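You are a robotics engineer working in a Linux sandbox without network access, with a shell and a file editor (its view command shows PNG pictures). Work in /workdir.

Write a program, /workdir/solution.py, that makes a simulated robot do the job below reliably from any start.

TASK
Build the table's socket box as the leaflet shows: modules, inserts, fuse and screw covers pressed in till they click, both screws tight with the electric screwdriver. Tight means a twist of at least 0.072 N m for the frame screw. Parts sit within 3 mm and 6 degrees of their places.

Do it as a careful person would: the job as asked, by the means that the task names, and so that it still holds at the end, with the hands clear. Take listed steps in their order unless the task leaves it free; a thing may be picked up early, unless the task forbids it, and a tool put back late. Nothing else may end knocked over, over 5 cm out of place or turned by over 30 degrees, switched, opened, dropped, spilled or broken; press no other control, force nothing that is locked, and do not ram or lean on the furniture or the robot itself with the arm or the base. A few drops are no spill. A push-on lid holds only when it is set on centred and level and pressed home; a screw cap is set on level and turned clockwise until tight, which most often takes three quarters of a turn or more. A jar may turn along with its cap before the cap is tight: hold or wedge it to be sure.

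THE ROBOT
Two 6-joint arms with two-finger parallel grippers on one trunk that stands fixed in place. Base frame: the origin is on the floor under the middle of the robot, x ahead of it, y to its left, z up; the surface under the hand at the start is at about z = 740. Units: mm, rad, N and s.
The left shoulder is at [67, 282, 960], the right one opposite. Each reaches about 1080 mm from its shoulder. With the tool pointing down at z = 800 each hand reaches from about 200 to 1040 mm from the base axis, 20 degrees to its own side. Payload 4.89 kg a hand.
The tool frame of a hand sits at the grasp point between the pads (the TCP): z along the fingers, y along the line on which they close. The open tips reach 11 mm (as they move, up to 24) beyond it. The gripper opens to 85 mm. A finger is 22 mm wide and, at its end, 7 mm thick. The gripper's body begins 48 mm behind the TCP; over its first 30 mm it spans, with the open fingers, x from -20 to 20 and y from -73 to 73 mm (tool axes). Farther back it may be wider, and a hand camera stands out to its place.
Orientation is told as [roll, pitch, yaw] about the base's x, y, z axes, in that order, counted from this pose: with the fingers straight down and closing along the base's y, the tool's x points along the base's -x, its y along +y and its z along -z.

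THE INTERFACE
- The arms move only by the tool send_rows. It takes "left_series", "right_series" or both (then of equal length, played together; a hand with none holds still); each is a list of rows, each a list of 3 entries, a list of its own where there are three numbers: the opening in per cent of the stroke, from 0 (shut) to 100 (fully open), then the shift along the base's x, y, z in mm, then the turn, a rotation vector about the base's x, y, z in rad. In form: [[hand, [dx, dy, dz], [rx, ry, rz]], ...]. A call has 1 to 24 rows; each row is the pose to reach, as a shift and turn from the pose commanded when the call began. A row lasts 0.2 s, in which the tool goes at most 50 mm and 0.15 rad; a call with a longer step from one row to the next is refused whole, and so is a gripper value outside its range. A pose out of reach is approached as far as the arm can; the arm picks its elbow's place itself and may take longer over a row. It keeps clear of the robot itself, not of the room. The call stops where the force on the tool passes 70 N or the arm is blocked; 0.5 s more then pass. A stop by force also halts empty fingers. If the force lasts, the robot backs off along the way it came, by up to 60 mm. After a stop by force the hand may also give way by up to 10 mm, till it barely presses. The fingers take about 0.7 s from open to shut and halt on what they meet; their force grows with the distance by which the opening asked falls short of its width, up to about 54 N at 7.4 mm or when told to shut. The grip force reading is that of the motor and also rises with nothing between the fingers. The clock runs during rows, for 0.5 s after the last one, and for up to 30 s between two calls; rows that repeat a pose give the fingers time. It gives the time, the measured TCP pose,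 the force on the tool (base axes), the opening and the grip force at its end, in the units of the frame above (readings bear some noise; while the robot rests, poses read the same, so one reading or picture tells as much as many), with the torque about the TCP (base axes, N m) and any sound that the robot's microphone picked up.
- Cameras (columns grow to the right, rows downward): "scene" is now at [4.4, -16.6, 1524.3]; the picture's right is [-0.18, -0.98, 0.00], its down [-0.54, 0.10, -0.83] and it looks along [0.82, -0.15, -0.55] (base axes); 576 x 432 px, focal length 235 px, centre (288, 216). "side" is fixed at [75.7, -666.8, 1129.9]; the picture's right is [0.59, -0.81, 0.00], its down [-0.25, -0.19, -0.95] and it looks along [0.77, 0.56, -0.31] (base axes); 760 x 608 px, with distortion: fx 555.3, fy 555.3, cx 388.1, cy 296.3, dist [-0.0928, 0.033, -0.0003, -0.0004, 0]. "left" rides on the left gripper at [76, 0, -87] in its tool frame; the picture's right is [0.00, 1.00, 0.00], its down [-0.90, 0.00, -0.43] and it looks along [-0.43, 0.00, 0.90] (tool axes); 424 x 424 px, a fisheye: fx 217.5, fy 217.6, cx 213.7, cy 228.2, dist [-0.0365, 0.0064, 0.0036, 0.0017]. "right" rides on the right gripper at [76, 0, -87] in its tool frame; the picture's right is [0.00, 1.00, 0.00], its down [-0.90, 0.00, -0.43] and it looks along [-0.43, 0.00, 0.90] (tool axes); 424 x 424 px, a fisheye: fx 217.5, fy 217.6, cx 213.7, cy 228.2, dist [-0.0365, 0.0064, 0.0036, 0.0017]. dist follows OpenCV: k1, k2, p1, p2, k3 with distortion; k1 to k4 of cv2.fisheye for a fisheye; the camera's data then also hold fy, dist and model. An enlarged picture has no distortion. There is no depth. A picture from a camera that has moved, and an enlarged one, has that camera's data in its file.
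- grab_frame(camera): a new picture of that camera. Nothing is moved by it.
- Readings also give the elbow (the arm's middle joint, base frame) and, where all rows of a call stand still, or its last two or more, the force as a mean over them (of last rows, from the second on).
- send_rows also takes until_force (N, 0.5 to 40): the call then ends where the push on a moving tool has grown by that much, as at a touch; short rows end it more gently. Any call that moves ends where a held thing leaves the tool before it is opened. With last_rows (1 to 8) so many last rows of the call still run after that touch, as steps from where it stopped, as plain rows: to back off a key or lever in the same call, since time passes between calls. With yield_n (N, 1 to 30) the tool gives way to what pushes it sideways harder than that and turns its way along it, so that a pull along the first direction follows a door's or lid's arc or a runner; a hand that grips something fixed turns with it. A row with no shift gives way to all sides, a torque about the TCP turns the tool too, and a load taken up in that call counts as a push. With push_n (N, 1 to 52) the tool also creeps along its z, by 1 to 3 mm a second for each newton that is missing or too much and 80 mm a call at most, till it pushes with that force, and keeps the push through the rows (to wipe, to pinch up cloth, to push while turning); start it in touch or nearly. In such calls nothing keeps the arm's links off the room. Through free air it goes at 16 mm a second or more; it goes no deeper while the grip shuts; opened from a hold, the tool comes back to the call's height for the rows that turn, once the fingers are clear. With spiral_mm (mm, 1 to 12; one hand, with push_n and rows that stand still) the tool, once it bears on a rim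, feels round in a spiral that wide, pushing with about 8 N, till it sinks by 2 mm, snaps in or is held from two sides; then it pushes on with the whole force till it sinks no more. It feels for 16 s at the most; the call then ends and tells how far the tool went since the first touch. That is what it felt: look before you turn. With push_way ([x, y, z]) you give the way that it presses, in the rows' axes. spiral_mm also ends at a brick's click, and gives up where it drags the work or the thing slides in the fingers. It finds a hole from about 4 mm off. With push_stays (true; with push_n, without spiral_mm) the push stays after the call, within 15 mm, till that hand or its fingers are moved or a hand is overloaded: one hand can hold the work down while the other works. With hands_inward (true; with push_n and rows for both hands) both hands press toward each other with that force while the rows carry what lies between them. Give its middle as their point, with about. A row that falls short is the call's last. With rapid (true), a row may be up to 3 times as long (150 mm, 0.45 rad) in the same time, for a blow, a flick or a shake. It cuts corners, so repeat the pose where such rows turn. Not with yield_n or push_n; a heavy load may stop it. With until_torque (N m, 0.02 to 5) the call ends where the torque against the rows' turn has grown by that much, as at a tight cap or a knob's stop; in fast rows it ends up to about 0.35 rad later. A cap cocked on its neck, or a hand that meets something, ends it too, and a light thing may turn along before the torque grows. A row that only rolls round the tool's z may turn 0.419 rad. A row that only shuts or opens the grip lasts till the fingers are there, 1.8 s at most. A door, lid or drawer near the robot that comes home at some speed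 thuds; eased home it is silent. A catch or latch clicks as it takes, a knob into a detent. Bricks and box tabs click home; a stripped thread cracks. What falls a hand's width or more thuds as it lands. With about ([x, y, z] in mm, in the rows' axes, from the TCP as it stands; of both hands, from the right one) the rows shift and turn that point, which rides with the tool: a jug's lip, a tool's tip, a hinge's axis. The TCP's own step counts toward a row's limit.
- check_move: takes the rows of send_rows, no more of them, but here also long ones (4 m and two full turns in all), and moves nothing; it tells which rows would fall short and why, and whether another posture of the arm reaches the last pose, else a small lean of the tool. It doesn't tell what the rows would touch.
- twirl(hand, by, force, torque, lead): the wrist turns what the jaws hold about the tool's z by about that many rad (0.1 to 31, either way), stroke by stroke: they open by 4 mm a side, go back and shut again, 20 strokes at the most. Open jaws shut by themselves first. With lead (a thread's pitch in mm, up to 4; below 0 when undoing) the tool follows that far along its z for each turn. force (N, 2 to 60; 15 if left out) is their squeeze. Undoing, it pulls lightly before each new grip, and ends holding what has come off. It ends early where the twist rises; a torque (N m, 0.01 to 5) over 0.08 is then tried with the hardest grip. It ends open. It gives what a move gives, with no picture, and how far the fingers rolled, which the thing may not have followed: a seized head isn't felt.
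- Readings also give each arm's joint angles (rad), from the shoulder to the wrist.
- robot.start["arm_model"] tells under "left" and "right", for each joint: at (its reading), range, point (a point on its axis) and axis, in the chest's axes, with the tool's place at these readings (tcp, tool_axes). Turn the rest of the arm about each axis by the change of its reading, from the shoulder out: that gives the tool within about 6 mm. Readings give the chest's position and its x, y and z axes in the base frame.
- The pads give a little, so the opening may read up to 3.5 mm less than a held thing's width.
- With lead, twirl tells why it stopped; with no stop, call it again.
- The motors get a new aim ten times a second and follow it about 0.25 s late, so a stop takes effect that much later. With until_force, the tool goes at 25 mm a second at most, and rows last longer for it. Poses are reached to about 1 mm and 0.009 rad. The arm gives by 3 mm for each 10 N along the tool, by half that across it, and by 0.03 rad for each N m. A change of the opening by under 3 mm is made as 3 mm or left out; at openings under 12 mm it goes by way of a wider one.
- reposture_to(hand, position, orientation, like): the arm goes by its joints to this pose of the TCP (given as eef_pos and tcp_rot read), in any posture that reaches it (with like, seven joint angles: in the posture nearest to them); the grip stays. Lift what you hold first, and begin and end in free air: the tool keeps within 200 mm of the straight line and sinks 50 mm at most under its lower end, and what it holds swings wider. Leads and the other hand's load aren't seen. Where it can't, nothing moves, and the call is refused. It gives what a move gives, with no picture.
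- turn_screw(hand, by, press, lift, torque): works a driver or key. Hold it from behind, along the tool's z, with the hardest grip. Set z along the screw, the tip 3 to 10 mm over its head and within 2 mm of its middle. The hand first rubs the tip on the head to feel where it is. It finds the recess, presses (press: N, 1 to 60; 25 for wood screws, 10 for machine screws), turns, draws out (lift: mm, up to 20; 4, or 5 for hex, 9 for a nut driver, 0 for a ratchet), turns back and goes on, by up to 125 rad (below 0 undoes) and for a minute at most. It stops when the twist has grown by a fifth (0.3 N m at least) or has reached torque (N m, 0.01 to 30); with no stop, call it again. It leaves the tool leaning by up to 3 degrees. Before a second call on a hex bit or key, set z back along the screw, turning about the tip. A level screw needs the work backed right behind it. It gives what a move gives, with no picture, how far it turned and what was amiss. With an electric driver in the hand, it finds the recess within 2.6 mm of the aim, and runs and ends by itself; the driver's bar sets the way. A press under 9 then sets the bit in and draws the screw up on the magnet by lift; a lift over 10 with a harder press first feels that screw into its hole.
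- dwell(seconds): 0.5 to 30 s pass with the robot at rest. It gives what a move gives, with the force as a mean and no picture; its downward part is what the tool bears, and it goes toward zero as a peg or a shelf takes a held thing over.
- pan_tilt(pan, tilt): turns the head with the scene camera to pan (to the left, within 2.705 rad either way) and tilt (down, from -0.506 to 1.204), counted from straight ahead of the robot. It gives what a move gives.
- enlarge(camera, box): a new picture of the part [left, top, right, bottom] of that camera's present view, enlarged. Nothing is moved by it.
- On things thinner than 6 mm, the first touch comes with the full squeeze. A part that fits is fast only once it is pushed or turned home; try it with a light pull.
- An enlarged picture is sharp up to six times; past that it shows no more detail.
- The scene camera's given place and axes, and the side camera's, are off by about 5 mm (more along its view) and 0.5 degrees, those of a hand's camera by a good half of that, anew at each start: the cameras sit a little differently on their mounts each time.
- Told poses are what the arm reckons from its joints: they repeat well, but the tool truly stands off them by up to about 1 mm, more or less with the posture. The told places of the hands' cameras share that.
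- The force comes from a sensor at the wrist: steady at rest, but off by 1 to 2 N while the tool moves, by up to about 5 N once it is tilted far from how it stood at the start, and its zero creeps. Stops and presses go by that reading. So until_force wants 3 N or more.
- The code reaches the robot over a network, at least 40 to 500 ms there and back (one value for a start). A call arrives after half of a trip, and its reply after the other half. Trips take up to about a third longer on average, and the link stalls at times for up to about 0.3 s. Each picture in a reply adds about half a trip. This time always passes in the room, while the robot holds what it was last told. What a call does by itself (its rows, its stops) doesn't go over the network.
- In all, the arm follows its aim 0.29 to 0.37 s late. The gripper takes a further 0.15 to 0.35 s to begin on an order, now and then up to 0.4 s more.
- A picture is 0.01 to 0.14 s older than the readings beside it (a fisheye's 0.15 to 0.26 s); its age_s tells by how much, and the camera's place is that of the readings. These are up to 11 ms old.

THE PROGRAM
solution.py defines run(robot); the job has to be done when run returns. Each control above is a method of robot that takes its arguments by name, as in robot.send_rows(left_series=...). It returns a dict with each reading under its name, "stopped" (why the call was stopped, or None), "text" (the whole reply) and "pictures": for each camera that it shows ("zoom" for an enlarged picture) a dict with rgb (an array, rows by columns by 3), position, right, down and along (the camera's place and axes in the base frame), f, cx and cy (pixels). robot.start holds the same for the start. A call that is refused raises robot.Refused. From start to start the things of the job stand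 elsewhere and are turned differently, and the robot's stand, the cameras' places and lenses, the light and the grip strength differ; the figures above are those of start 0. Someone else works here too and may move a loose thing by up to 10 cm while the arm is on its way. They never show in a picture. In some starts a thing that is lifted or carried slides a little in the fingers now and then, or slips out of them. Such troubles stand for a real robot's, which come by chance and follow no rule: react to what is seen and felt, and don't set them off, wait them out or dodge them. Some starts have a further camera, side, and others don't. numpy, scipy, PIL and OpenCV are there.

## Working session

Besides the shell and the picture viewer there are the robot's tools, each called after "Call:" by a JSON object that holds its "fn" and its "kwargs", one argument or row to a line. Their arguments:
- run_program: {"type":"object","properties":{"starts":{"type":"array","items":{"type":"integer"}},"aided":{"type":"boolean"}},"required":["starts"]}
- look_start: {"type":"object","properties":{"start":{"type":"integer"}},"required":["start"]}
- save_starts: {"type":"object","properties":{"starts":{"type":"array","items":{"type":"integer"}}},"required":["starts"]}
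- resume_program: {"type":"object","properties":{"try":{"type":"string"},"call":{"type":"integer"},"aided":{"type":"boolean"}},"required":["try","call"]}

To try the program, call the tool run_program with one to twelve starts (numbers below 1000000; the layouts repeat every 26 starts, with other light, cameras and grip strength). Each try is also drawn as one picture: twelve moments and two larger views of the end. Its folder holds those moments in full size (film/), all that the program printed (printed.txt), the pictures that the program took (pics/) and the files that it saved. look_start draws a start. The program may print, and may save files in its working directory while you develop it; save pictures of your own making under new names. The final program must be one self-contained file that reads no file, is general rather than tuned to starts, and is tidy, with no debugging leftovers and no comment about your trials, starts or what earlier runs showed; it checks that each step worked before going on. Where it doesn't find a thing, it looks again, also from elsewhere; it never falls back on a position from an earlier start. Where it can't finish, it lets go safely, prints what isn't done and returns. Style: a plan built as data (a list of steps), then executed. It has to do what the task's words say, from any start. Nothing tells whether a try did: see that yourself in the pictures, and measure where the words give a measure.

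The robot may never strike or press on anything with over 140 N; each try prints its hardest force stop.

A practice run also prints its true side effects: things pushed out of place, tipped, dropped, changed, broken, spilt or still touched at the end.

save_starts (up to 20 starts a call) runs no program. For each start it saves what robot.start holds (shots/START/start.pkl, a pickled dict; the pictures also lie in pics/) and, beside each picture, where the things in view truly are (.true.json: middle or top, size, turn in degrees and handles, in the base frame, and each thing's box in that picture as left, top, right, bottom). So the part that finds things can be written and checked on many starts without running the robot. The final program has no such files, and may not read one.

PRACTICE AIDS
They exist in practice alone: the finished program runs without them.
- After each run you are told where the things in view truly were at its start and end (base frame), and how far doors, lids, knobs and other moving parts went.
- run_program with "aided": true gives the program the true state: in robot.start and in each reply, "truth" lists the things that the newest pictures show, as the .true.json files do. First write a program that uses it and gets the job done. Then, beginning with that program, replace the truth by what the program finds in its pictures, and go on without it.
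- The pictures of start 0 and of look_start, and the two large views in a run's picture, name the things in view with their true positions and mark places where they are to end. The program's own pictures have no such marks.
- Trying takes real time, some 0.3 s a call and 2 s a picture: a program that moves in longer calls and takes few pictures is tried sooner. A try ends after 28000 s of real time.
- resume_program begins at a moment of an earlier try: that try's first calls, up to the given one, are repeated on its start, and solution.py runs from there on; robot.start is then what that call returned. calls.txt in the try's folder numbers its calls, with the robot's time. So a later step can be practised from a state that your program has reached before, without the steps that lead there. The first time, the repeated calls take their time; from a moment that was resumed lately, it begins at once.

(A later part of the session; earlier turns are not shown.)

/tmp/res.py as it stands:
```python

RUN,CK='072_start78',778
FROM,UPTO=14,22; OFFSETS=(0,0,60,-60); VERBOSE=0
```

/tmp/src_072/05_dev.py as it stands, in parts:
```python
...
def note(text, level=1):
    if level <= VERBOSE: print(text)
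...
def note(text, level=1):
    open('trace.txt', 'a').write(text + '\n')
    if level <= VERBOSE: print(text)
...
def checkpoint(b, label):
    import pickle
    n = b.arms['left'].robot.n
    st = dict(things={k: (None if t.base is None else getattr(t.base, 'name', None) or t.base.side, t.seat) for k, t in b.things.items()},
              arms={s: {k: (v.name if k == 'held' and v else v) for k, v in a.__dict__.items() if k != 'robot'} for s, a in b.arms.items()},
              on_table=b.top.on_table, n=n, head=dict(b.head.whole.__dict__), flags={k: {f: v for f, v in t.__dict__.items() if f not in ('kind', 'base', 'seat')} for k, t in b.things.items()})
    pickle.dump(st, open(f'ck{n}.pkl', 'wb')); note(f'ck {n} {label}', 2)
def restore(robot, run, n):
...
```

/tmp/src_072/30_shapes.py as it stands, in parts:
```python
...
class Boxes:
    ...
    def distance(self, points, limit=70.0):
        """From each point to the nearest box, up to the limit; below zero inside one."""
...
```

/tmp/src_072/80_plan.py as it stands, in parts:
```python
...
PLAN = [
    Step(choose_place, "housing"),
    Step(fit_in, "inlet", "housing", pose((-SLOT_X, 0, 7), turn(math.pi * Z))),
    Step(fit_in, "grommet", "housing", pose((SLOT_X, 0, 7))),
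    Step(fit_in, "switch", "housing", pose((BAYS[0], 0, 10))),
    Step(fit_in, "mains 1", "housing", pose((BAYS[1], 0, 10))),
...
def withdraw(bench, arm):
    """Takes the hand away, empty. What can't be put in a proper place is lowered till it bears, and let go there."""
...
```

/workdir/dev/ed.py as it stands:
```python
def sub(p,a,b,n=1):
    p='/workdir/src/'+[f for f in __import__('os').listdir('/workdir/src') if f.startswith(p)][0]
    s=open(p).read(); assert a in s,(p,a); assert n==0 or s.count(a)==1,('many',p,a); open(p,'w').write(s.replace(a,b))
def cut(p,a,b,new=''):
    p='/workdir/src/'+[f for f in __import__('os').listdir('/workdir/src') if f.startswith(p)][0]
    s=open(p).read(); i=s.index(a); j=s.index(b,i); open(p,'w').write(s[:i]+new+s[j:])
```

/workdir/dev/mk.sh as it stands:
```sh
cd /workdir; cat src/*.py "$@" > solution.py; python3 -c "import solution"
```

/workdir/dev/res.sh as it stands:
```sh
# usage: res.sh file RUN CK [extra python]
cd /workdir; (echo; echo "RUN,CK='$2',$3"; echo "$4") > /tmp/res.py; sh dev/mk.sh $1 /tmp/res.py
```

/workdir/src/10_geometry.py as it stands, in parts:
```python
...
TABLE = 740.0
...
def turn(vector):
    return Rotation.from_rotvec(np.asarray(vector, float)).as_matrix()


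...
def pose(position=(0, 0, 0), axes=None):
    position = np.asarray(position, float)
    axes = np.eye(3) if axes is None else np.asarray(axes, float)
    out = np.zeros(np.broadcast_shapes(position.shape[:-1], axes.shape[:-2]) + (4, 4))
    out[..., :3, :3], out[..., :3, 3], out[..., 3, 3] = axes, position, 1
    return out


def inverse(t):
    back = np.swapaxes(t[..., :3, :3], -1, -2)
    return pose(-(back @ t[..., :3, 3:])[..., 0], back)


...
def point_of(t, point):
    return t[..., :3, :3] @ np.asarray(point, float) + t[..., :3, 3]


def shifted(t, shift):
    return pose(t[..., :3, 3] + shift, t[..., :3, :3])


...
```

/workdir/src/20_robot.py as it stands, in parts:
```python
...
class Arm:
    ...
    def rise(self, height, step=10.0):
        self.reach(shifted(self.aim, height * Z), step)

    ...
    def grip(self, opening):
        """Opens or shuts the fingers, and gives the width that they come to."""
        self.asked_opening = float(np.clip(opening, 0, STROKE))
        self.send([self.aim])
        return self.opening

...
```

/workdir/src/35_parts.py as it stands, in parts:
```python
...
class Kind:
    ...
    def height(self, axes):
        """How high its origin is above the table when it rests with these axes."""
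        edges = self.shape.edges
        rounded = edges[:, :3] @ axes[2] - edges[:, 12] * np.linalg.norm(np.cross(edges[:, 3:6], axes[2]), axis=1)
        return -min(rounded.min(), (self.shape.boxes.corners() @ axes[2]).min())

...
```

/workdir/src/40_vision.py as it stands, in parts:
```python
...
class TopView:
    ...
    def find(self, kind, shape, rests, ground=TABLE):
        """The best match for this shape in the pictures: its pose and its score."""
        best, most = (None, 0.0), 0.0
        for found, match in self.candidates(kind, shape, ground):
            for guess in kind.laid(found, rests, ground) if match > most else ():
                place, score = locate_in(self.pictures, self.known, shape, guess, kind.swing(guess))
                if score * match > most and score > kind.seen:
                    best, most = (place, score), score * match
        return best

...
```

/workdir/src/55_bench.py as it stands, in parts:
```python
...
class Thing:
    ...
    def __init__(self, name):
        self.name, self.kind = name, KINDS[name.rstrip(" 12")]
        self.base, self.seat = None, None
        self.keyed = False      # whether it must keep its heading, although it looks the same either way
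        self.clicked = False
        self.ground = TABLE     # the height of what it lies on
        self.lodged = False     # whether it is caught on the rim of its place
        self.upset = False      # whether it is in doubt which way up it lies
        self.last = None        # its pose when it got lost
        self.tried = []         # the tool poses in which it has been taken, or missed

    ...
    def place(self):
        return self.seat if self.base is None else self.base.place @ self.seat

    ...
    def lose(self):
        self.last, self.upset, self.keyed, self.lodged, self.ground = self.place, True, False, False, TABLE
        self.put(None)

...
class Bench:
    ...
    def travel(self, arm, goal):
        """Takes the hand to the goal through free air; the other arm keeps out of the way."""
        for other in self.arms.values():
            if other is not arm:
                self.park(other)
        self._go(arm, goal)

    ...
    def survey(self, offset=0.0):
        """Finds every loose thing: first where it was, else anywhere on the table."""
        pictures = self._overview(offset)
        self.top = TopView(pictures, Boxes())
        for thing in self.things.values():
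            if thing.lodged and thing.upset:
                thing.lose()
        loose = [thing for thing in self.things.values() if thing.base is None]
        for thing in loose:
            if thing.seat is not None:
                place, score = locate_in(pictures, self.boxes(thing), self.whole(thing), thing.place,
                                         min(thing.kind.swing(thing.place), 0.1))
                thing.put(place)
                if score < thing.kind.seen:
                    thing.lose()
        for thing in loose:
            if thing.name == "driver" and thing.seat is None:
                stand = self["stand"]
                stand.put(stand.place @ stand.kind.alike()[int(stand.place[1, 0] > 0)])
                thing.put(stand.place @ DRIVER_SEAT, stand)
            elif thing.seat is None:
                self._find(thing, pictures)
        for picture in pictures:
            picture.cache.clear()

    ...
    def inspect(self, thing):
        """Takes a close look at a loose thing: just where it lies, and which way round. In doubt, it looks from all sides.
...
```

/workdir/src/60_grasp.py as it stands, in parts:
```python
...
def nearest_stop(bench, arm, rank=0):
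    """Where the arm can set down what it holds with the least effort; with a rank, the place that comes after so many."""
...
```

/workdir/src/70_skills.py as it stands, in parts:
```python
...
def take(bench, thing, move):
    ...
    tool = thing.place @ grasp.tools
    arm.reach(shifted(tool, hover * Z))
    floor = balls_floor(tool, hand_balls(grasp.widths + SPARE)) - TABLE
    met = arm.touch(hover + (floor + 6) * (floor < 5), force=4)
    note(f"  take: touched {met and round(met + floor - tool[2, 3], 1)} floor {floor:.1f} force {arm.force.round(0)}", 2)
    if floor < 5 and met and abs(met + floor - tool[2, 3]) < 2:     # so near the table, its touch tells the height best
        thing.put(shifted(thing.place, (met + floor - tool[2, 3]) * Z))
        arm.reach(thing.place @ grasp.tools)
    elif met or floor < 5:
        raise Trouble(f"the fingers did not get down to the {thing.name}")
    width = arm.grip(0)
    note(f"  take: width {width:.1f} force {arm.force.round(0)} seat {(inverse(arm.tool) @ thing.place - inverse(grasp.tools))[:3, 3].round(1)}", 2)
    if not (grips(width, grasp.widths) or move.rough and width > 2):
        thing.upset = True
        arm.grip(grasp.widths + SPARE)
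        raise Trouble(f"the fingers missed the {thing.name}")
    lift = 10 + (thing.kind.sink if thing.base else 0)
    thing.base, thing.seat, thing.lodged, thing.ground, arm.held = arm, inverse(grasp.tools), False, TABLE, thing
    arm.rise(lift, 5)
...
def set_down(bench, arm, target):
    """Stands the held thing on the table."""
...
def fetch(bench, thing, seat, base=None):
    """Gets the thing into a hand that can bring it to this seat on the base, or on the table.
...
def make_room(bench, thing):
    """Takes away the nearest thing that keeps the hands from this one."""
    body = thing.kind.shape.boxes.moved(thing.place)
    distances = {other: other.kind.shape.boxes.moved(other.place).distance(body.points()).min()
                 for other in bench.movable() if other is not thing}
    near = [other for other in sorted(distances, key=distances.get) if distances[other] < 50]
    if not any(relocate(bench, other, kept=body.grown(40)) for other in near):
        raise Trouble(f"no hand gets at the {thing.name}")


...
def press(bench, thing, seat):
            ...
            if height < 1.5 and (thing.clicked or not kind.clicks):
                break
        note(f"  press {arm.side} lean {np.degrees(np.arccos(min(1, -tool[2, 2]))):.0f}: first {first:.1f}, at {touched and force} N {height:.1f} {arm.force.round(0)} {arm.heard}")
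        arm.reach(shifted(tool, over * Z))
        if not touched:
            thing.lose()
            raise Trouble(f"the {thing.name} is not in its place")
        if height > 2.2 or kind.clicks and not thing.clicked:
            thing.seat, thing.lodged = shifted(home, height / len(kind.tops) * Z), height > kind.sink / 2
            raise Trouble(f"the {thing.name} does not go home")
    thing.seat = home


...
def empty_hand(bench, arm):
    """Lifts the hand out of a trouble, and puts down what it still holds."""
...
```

View /workdir/pics/m.png

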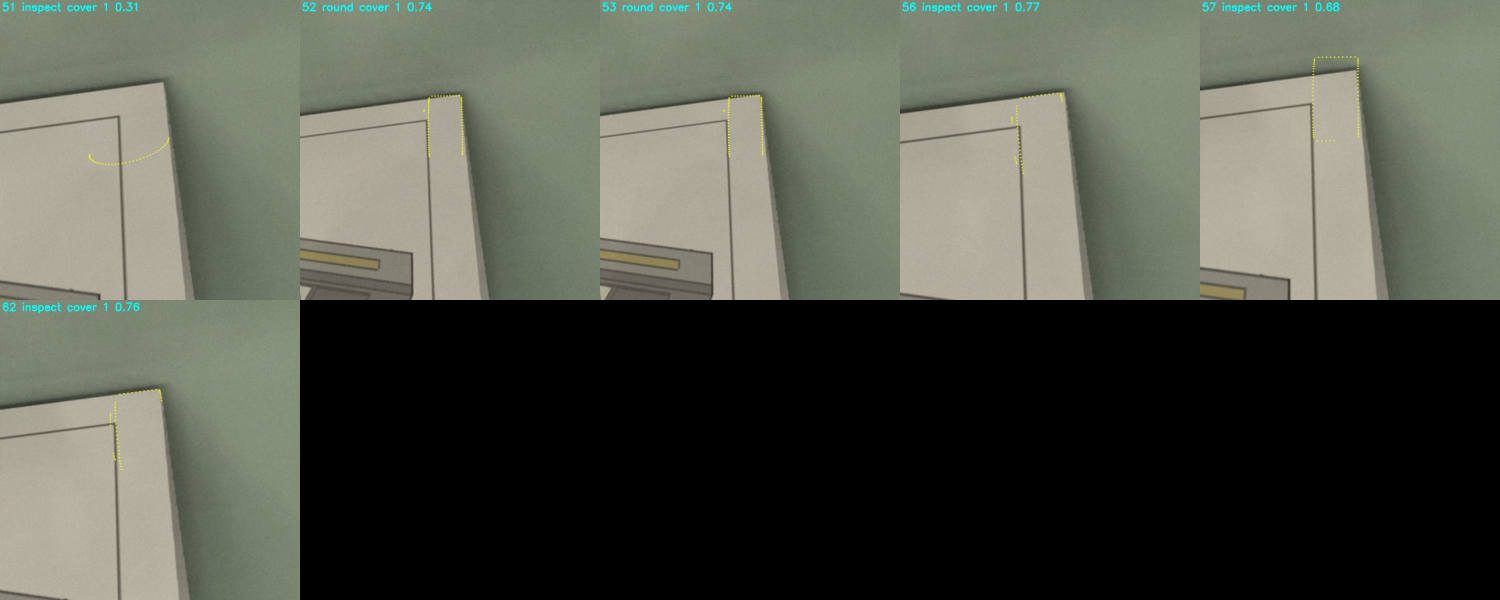

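```bash
cd /workdir; cat > /tmp/e.py <<'E'
exec(open('/workdir/dev/ed.py').read())
sub('55','''        for thing in self.things.values():
            if thing.lodged and thing.upset:
                thing.lose()
        loose = [thing for thing in self.things.values() if thing.base is None]
''','''        loose = [thing for thing in self.things.values() if thing.base is None or thing.lodged and thing.upset]
''')
sub('55',"                if score < thing.kind.seen:\n                    thing.lose()","                if score < thing.kind.seen or thing.upset:\n                    thing.lose()")
sub('55','"""Finds every loose thing: first where it was, else anywhere on the table."""','"""Finds every loose thing: where it was, or if that is in doubt, anywhere on the table."""')
sub('55',"# whether it is in doubt which way up it lies","# whether it is in doubt how it lies")
sub('40',"                if score * match > most and score > kind.seen:","                apart = shape.size > 100 or self.known.distance(point_of(place, shape.middle)) > 2\n                if score * match > most and score > kind.seen and apart:")
sub('70','''    elif met or floor < 5:
''','''    elif met or floor < 5:
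        thing.upset = True
''')
sub('70','''for other in near):
        raise''','''for other in near):
        thing.upset = True
        raise''')
sub('70',"thing.seat, thing.lodged = shifted(home, height / len(kind.tops) * Z), height > kind.sink / 2","thing.seat, thing.lodged, thing.upset = shifted(home, height / len(kind.tops) * Z), height > kind.sink / 2, False")
E
python3 /tmp/e.py; sed -n '/def _find/,/def viewpoint/p' src/55_bench.py
cat > dev/r3.py <<'E'
def drop(b, name, spot, yaw, height):
    """dev only: lets a part fall over the housing"""
    t=b[name]; h=b['housing']
    for k in range(3):
        try:
            if k:
                for a in b.arms.values(): empty_hand(b,a)
                b.survey()
            axes=turn(yaw*Z)@(t.kind.rests[0])
            arm,seat=fetch(b,t,pose((*spot,32+t.kind.height(axes)+height),axes),h)
            b.travel(arm,h.place@seat@inverse(t.seat))
            arm.grip(arm.opening+14); arm.held=None; t.lose(); arm.rise(40)
            note(f'DROP {name} {t.last[:3,3].round()}',0); return
        except Trouble as e: print('drop',e)
def recover(b,name):
    t=b[name]
    for k in range(4):
        try:
            for a in b.arms.values(): empty_hand(b,a)
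            b.survey((0,0,60,-60)[k])
            note(f'  state {t.seat is not None and t.place[:3,3].round()} ground {t.ground} lodged {t.lodged}',0)
            if t.lodged or t.ground>TABLE:
                t.upset|=t.lodged
                arm,seat=fetch(b,t,PLAN[STEP].seat@pose((0,0,20)),b[PLAN[STEP].base]); 
                set_down(b,arm,nearest_stop(b,arm))
            b.inspect(t)
            print('recovered',name,t.place[:3,3].round()); return True
        except Trouble as e: print('recover',e)
def run(robot):
    b=restore(robot,RUN,CK)
    for d in DROPS:
        checkpoint(b,f'drop {d}')
        drop(b,*d)
        checkpoint(b,f'dropped {d}')
        if not recover(b,d[0]): break
    for arm in b.arms.values(): withdraw(b, arm)
    checkpoint(b,'end')
E
sh dev/res.sh dev/r3.py 069_start63 495 "VERBOSE=0; STEP=13; DROPS=[('green insert',(100,-8),0.5,8),('green insert',(25,5),1.2,15),('green insert',(70,0),2.2,10),('green insert',(-120,10),0,10)]"
```

```text
    def _find(self, thing, pictures):
        """Looks for a thing all over the table. One that has fallen may also have come to rest on another."""
        kind, shape, boxes = thing.kind, self.whole(thing), self.boxes()
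        top = TopView(pictures, boxes)
        place, score = top.find(kind, shape, kind.rests * thing.upset)
        note(f"found {thing.name} {score:.2f} {place is not None and place[:3, 3].round()}") if score < 0.6 or thing.upset else None
        thing.put(place)
        if thing.last is not None and thing.name == "frame" and score < 0.75:
            place, support = top.find_askew(kind, thing.last)
            note(f"found askew {support:.2f} {place[:3, 3].round()} {place[2, :3].round(2)}")
            if support > kind.seen and place[2, 3] > TABLE + 9:
                thing.put(place, self["housing"])
                thing.lodged, thing.upset = True, False
        elif thing.upset and shape.size < 35:
            place, other = TopView(pictures, self.boxes(*self.movable())).find(kind, shape, kind.rests, TABLE + 48)
            column = [(*place[:2, 3], z) for z in np.arange(TABLE + 20, TABLE + 70) if other > score]
            ground = max((point[2] - 2.5 for point in column if boxes.distance(np.array(point)) < 3), default=None)
            note(f"found aloft {other:.2f} {place is not None and place[:3, 3].round()} {ground}")
            if ground:
                thing.seat, thing.ground = kind.rested(place, ground), ground

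    def survey(self, offset=0.0):
        """Finds every loose thing: where it was, or if that is in doubt, anywhere on the table."""
        pictures = self._overview(offset)
        self.top = TopView(pictures, Boxes())
        loose = [thing for thing in self.things.values() if thing.base is None or thing.lodged and thing.upset]
        for thing in loose:
            if thing.seat is not None:
                place, score = locate_in(pictures, self.boxes(thing), self.whole(thing), thing.place,
                                         min(thing.kind.swing(thing.place), 0.1))
                thing.put(place)
                if score < thing.kind.seen or thing.upset:
                    thing.lose()
        for thing in loose:
            if thing.name == "driver" and thing.seat is None:
                stand = self["stand"]
                stand.put(stand.place @ stand.kind.alike()[int(stand.place[1, 0] > 0)])
                thing.put(stand.place @ DRIVER_SEAT, stand)
            elif thing.seat is None:
                self._find(thing, pictures)
        for picture in pictures:
            picture.cache.clear()

    def viewpoint(self, thing, points, directions):
```

Call:
{"fn": "resume_program", "kwargs": {
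  "try": "runs/069_start63",
  "call": 495,
  "aided": true
}}

```text
start 63: the program ran to its end; ended at 1899 s after 480 calls; force stops 0; side effects: none; picture: runs/074_start63/film.png
truly, at the start (base frame, mm): socket box housing middle [831.0, 51.0, 760.0], turned -92.0 degrees; power inlet middle [995.0, -2.0, 753.0], turned -53.0 degrees; cable grommet middle [662.0, -221.0, 753.0], turned 67.0 degrees; trim frame middle [675.0, 171.0, 745.0], turned 89.0 degrees; switch module middle [965.0, 292.0, 763.0], turned 137.0 degrees; mains module middle [834.0, 276.0, 762.0], turned 95.0 degrees; mains module middle [998.0, 188.0, 762.0], turned 70.0 degrees; charger module middle [927.0, 488.0, 762.0], turned -50.0 degrees; grey jack carrier middle [739.0, 447.0, 762.0], turned -51.0 degrees; beige jack carrier middle [851.0, 367.0, 762.0], turned -85.0 degrees; blue network insert middle [822.0, -369.0, 747.0], turned 34.0 degrees; yellow network insert middle [922.0, -121.0, 747.0], turned -80.0 degrees; purple video insert middle [772.0, -269.0, 747.0], turned 21.0 degrees; green audio insert middle [722.0, -71.0, 747.0], turned -39.0 degrees; fuse carrier middle [744.0, -329.0, 746.0], turned -92.0 degrees; frame screw middle [627.0, -117.0, 744.0], turned -164.0 degrees
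truly, at the end (base frame, mm): socket box housing middle [831.0, 51.0, 760.0], turned -92.0 degrees; power inlet middle [839.0, 225.0, 767.0], turned 88.0 degrees; cable grommet middle [825.0, -122.0, 767.0], turned -93.0 degrees; trim frame middle [675.0, 171.0, 745.0], turned 89.0 degrees; switch module middle [836.0, 173.0, 771.0], turned -92.0 degrees; mains module middle [832.0, 76.0, 770.0], turned 88.0 degrees; mains module middle [834.0, 124.0, 770.0], turned 88.0 degrees; charger module middle [831.0, 27.0, 770.0], turned -92.0 degrees; grey jack carrier middle [829.0, -22.0, 770.0], turned -92.0 degrees; beige jack carrier middle [827.0, -71.0, 770.0], turned -92.0 degrees; blue network insert middle [829.0, -12.0, 782.0], turned 88.0 degrees; yellow network insert middle [828.0, -33.0, 782.0], turned 87.0 degrees; purple video insert middle [827.0, -61.0, 782.0], turned 88.0 degrees; green audio insert middle [735.0, -104.0, 753.0], turned -151.0 degrees; fuse carrier middle [836.0, 162.0, 784.0], turned -153.0 degrees; frame screw middle [627.0, -117.0, 744.0], turned -164.0 degrees
DROP green insert [820. -49. 807.]
  state [816. -51. 807.] ground 793.5 lodged False
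recovered green insert [ 733. -136.  753.]
DROP green insert [834.  26. 814.]
  state [835.  25. 800.] ground 791.5 lodged False
recovered green insert [ 732. -105.  748.]
DROP green insert [827. -19. 809.]
  state [820. -19. 808.] ground 794.5 lodged False
recovered green insert [ 734. -136.  753.]
DROP green insert [845. 170. 809.]
  state [852. 170. 799.] ground 791.5 lodged False
recover the fingers did not get down to the green insert
  state [851. 168. 800.] ground 791.5 lodged False
recovered green insert [ 734. -104.  753.]
```

```bash
cd /workdir; ls; wc -l src/*; ls runs | tail -20; cat dev/res.sh; cat dev/final.py
```

```text
d000.jpg
d000.pkl
dev
pics
runs
shots
solution.py
src
start0
trace.txt
    71 src/05_dev.py
    93 src/10_geometry.py
   238 src/20_robot.py
   212 src/30_shapes.py
   294 src/35_parts.py
   490 src/40_vision.py
   100 src/50_motion.py
   278 src/55_bench.py
   246 src/60_grasp.py
   517 src/70_skills.py
    81 src/80_plan.py
  2620 total
068_start72
068_start73
069_start61
069_start63
070_start54
071_start63
072_start74
072_start75
072_start76
072_start77
072_start78
072_start79
072_start80
072_start81
072_start82
072_start83
072_start84
072_start85
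073_start78
074_start63
# usage: res.sh file RUN CK [extra python]
cd /workdir; (echo; echo "RUN,CK='$2',$3"; echo "$4") > /tmp/res.py; sh dev/mk.sh $1 /tmp/res.py
import glob,re
text=''.join(open(f).read() for f in sorted(glob.glob('/workdir/src/*.py')) if '05_' not in f)
lines=[l for l in text.split('\n') if not re.match(r'\s*(note|trace)\(',l) and not l.endswith('# dev')]
open('/workdir/solution.py','w').write(open('/workdir/dev/head.txt').read()+'\n'.join(lines))
print(len(lines),'lines; longest',sorted(map(len,lines))[-12:])
```

```bash
cd /workdir; cat src/55_bench*
```

```text
# ----------------------------------------------------------------------------
# The bench: what is known about the things, and how to go and look at them
# ----------------------------------------------------------------------------

THINGS = ["leaflet", "stand", "driver", "housing", "frame", "block", "switch", "mains 1", "mains 2",
          "charger", "grey carrier", "beige carrier", "inlet", "grommet", "fuse", "blue insert",
          "yellow insert", "purple insert", "green insert", "cover 1", "cover 2", "screw 1", "screw 2"]
DRIVER_SEAT = pose([0, 0, 82.5 - BIT])
LOOKING_DISTANCE = 165.0
BOUNCE = 120.0      # how far a small part may go if it falls out of the hand


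class Thing:
    """One thing on the table. Once it sits in another, or in a hand, it goes where that one goes."""

    def __init__(self, name):
        self.name, self.kind = name, KINDS[name.rstrip(" 12")]
        self.base, self.seat = None, None
        self.keyed = False      # whether it must keep its heading, although it looks the same either way
        self.clicked = False
        self.ground = TABLE     # the height of what it lies on
        self.lodged = False     # whether it is caught on the rim of its place
        self.upset = False      # whether it is in doubt how it lies
        self.last = None        # its pose when it got lost
        self.tried = []         # the tool poses in which it has been taken, or missed

    @property
    def place(self):
        return self.seat if self.base is None else self.base.place @ self.seat

    @property
    def root(self):
        return self if self.base is None else self.base.root

    def alike(self):
        return self.kind.alike()[:1 if self.keyed else None]

    def put(self, place, base=None):
        self.base, self.seat = base, place if base is None else inverse(base.place) @ place

    def lose(self):
        self.last, self.upset, self.keyed, self.lodged, self.ground = self.place, True, False, False, TABLE
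        self.put(None)

    def is_on(self, other):
        return self is other or isinstance(self.base, Thing) and self.base.is_on(other)


class Bench:
    def __init__(self, robot):
        self.arms = {side: Arm(robot, side) for side in SIDES}
        self.head = Head(robot)
        self.things = {name: Thing(name) for name in THINGS}
        self.top = None

    def __getitem__(self, name):
        return self.things[name]

    def movable(self):
        """The known parts that lie on the table."""
        return [thing for thing in self.things.values() if thing.kind.holds and thing.base is None and thing.seat is not None]

    def boxes(self, *without):
        """The bulk of all known things but these, and what sits on them."""
        known = [thing for thing in self.things.values()
                 if thing.seat is not None and not any(map(thing.is_on, without))]
        return sum((thing.kind.shape.boxes.moved(thing.place) for thing in known), Boxes())

    def whole(self, thing):
        """The thing's shape together with all that sits on it."""
        shape = Shape(thing.kind.shape.spacing).add(thing.kind.shape, pose())
        shape.tells = thing.kind.shape.tells
        for other in self.things.values():
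            if other.base is thing:
                shape.add(self.whole(other), other.seat)
        return shape

    def travel(self, arm, goal):
        """Takes the hand to the goal through free air; the other arm keeps out of the way."""
        for other in self.arms.values():
            if other is not arm:
                self.park(other)
        self._go(arm, goal)

    def spread(self, arm, opening):
        """Opens or shuts the empty hand, where there is room for that."""
        balls = np.vstack([hand_balls(round(arm.opening)), hand_balls(opening)])
        if abs(arm.opening - opening) > 1:
            if clearance(arm.side, arm.aim[None], balls, self.boxes())[0] < 3:
                self.park(arm)
            arm.grip(opening)

    def park(self, arm):
        self._go(arm, pose([460, -450 * SIDES[arm.side], 1050], DOWN))

    def bare_way(self, thing, goal):
        """Two points by which a small thing is carried to the goal over bare table, so that a slip does least harm."""
        if thing.kind.shape.size > 100:
            return ()
        ground = np.dstack([*np.meshgrid(np.arange(480, 1240, 8), np.arange(-760, 760, 8), indexing="ij"), np.full((95, 190), TABLE + 5)])
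        reach = thing.kind.shape.size / 3 + 25
        housing = self["housing"].kind.shape.boxes.moved(self["housing"].place)
        risk = 1 + sum(weight * (1 - room).clip(0, 1) for weight, room in (
            (6, self.boxes(thing).distance(ground) / reach), (12, housing.distance(ground) / reach),
            (8, self.top.inland(ground) / reach), (4, self.top.inland(ground) / BOUNCE)))
        points = np.vstack([thing.place[:2, 3], goal[:2], ground[18:58:4, 20:172:4, :2].reshape(-1, 2)])
        legs = points[:, None] + np.linspace(0.02, 0.98, 25)[:, None, None, None] * (points - points[:, None])
        costs = (look_up(risk[None], 0, (legs - ground[0, 0, :2])[..., ::-1] / 8).mean(0)
                 * np.linalg.norm(points - points[:, None], axis=-1))
        total = costs[0, :, None] + costs + costs[:, 1]
        return points[[k for k in np.unravel_index(total.argmin(), total.shape) if k > 1]]

    def _go(self, arm, goal):
        distance, angle = gap(goal, arm.aim)
        if distance < 1 and angle < 0.01:
            return
        balls, boxes = hand_balls(round(arm.opening)), self.boxes(arm.held)
        if arm.held:
            load = apply(arm.held.seat, self.whole(arm.held).boxes.points())
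            balls = np.vstack([balls, np.pad(load, ((0, 0), (0, 1)))])
        vias = self.bare_way(arm.held, point_of(goal, arm.held.seat[:3, 3])) if arm.held and distance > 60 else ()
        rows = route(arm.side, arm.aim, goal, balls, boxes, arm.held is not None, vias)
        if rows is None:
            raise Trouble(f"the {arm.side} arm finds no free way")
        near = sum(distance < 45 and angle < 0.01 for distance, angle in (gap(row, goal) for row in rows[1:]))
        near *= balls_floor(goal, balls) < TABLE + 70       # low down, it may meet a thing that has been moved
        if not (arm.send(rows[:len(rows) - near]) and arm.send(rows[len(rows) - near:], until_force=9)):
            raise Trouble(f"the {arm.side} arm did not get through ({arm.stopped})")
        if gap(arm.tool, goal)[0] > 2.5:
            arm.reach(goal)

    def _overview(self, offset):
        """Pictures of the whole table from above; the cameras are set up on the way."""
        pictures = []
        for side, arm in self.arms.items():
            stations = [(770, 0.0, 715, y) for y in (520, 312, 104)] + [(900, 0.25, 955, y) for y in (104, 312, 520)]
            taken, ready = [], arm.table is not None
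            self.spread(arm, STROKE)
            for x, lean, target, y in stations:
                y = offset - y * SIDES[side]
                self.travel(arm, pose([x - abs(offset) / 2, y, 1035], turn(-lean * Y) @ DOWN))
                ready = ready or calibrate(arm)
                taken.append(arm.photo(np.array([target, y, TABLE + 10]), 165))
            arm.table = np.median([picture.rgb[120:300:4, 120:300:4] for picture in taken], (0, 1, 2)) + 3
            for picture in taken:
                picture.table, picture.place = arm.table, arm.camera(picture.tool)
            pictures += taken
        return pictures

    def _find(self, thing, pictures):
        """Looks for a thing all over the table. One that has fallen may also have come to rest on another."""
        kind, shape, boxes = thing.kind, self.whole(thing), self.boxes()
        top = TopView(pictures, boxes)
        place, score = top.find(kind, shape, kind.rests * thing.upset)
        note(f"found {thing.name} {score:.2f} {place is not None and place[:3, 3].round()}") if score < 0.6 or thing.upset else None
        thing.put(place)
        if thing.last is not None and thing.name == "frame" and score < 0.75:
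            place, support = top.find_askew(kind, thing.last)
            note(f"found askew {support:.2f} {place[:3, 3].round()} {place[2, :3].round(2)}")
            if support > kind.seen and place[2, 3] > TABLE + 9:
                thing.put(place, self["housing"])
                thing.lodged, thing.upset = True, False
        elif thing.upset and shape.size < 35:
            place, other = TopView(pictures, self.boxes(*self.movable())).find(kind, shape, kind.rests, TABLE + 48)
            column = [(*place[:2, 3], z) for z in np.arange(TABLE + 20, TABLE + 70) if other > score]
            ground = max((point[2] - 2.5 for point in column if boxes.distance(np.array(point)) < 3), default=None)
            note(f"found aloft {other:.2f} {place is not None and place[:3, 3].round()} {ground}")
            if ground:
                thing.seat, thing.ground = kind.rested(place, ground), ground

    def survey(self, offset=0.0):
        """Finds every loose thing: where it was, or if that is in doubt, anywhere on the table."""
        pictures = self._overview(offset)
        self.top = TopView(pictures, Boxes())
        loose = [thing for thing in self.things.values() if thing.base is None or thing.lodged and thing.upset]
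        for thing in loose:
            if thing.seat is not None:
                place, score = locate_in(pictures, self.boxes(thing), self.whole(thing), thing.place,
                                         min(thing.kind.swing(thing.place), 0.1))
                thing.put(place)
                if score < thing.kind.seen or thing.upset:
                    thing.lose()
        for thing in loose:
            if thing.name == "driver" and thing.seat is None:
                stand = self["stand"]
                stand.put(stand.place @ stand.kind.alike()[int(stand.place[1, 0] > 0)])
                thing.put(stand.place @ DRIVER_SEAT, stand)
            elif thing.seat is None:
                self._find(thing, pictures)
        for picture in pictures:
            picture.cache.clear()

    def viewpoint(self, thing, points, directions):
        """An arm, its pose and one of the points to see the thing at, as nearly as can be from its direction."""
        boxes, others, best = self.boxes(), self.boxes(thing), (np.inf, None)
        for (side, arm), angle in itertools.product(self.arms.items(), (0.4, 0.15)):
            sight = np.array([-math.sin(angle), 0, math.cos(angle)])
            for point, direction in zip(points, directions):
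                eyes = point - LOOKING_DISTANCE * leanings() @ sight
                tools = pose(eyes - leanings() @ arm.mount[:3, 3], leanings())
                costs = (np.arccos((unit(eyes - point) @ direction).clip(-1, 1)) + 0.1 * (arm.aim[0, 3] < 500)
                         + 0.03 * np.abs(Posture(side, tools).roll - Posture(side, arm.aim).roll)
                         + 0.1 * np.arccos(-tools[:, 2, 2].clip(-1, 1)) + 0.3 * ~Posture(side, shifted(tools, 50 * Z)).ok)
                order = [k for k in np.argsort(costs) if costs[k] < best[0]]
                free = clearance(side, tools[order], hand_balls(STROKE), boxes) > 12
                corners, close = point + 5 * np.array([X, -X, Y, -Y]) + 2 * Z, others.near(point, LOOKING_DISTANCE)
                for k in itertools.compress(order, free):
                    cost = costs[k] + close.hide(corners, eyes[k]).mean()
                    best = min(best, (cost, (arm, tools[k], point)), key=lambda pair: pair[0])
        if best[1] is None:
            raise Trouble(f"there is no place to see the {thing.name} from")
        return best[1]

    def look_at(self, thing, points, directions, margin):
        """Views of the thing from close by, from the handiest of these directions."""
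        arm, tool, point = self.viewpoint(thing, points, directions)
        self.travel(arm, tool)
        shape = thing.kind.shape
        points = [point_of(thing.place, shape.middle)] if shape.size < 100 else [point, *apply(thing.place, [-150 * X, 150 * X])]
        self.looking = arm  # dev
        return [View(arm.photo(point, min(shape.size / 2 + margin, 90)), self.boxes(thing)) for point in points]

    def inspect(self, thing):
        """Takes a close look at a loose thing: just where it lies, and which way round. In doubt, it looks from all sides.

        False if it is there, but lies in none of its usual ways, as when it leans on something.
        """
        if thing.seat is None:
            raise Trouble(f"the {thing.name} is not in sight")
        kind, shape = thing.kind, self.whole(thing)
        thing.put(kind.rested(thing.place, thing.ground))
        middle, before = point_of(thing.place, shape.middle), thing.place if thing.last is None else thing.last
        tells = [(point_of(thing.place, point), unit(thing.place[:3, :3] @ normal + Z))
                 for point, normal, _ in kind.shape.tells[:2] if thing.place[2, :3] @ normal > -0.5]
        views = self.look_at(thing, *zip(*(tells or [(middle, Z)])), 10)
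        place, score, lead = recognise(kind, shape, [thing.place], views, 6, before)
        note(f"  #{shot(f'inspect {thing.name} {score:.2f}', views[0], shape, thing.place, place)} inspect {thing.name} {score:.2f} lead {lead:.1f} {(place - thing.place)[:3, 3].round(1)} {true_of(self.looking, thing, place)}", 2)
        if thing.upset or lead < 1.2 or score < kind.seen + 0.2 * (len(kind.rests) > 1):
            way = thing.place[:3, np.abs(thing.place[2, :3]).argmin()]
            for side in (way, np.cross(way, Z), -way, np.cross(Z, way)):
                with suppress(Trouble):
                    views += self.look_at(thing, [middle], [unit(side + Z)], 24)
            guesses = kind.laid(thing.place, kind.rests, thing.ground)
            place, score, lead = recognise(kind, shape, guesses, views, 24, before, 1.5 * (not thing.upset))
            note(f"  #{[shot(f'round {thing.name} {score:.2f}', view, shape, thing.place, place) for view in views[1:]][0]} round {thing.name} {score:.2f} lead {lead:.1f} {(place - thing.place)[:3, 3].round(1)} {true_of(self.looking, thing, place)}")
            if score < kind.seen + 0.05:
                if thing.upset and thing.last is not None and score > 0.3:
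                    return False
                thing.lose()
                raise Trouble(f"the {thing.name} is not where it was")
        thing.put(kind.rested(place, thing.ground))
        thing.upset, thing.last = lead < 1.2, None
        return True

    def confirm(self, thing, pictures, reach=5.0):
        """Corrects the place of a thing that isn't held by these pictures, if it shows in them."""
        def within(reach, swing):
            return locate(shape, thing.place, views, reach, min(thing.kind.swing(thing.place), swing))

        if thing.base is None:
            thing.put(thing.kind.rested(thing.place, thing.ground))
        shape, views = self.whole(thing), [View(picture, self.boxes(thing)) for picture in pictures]
        if sum(len(view.outline(shape, thing.place)[0]) for view in views) < 25:
            return
        place, score = within(reach, 0.1)
        jump = shape.size < 100 and gap(place, thing.place)[0] > 2.5        # a glint or a shadow may have misled it
        for reach, swing, margin in ((1.5, 0.03, -0.08 * jump), (20, 0.3, 0.1)):
            if score < thing.kind.seen + 0.2 or margin < 0:
                other = within(reach, swing)
                place, score = other if other[1] > score + margin else (place, score)
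        if shape.size > 100:
            place = settle(shape, place, thing.place[2, 3], views)
        note(f"  #{shot(f'confirm {thing.name} {score:.2f}', views[0], shape, thing.place, place)} confirm {thing.name} {score:.2f} {(place - thing.place)[:3, 3].round(1)}", 1 + (score > thing.kind.seen + 0.1))
        if score < thing.kind.seen:
            raise Trouble(f"the {thing.name} is not where it was")
        thing.put(place, thing.base)
```

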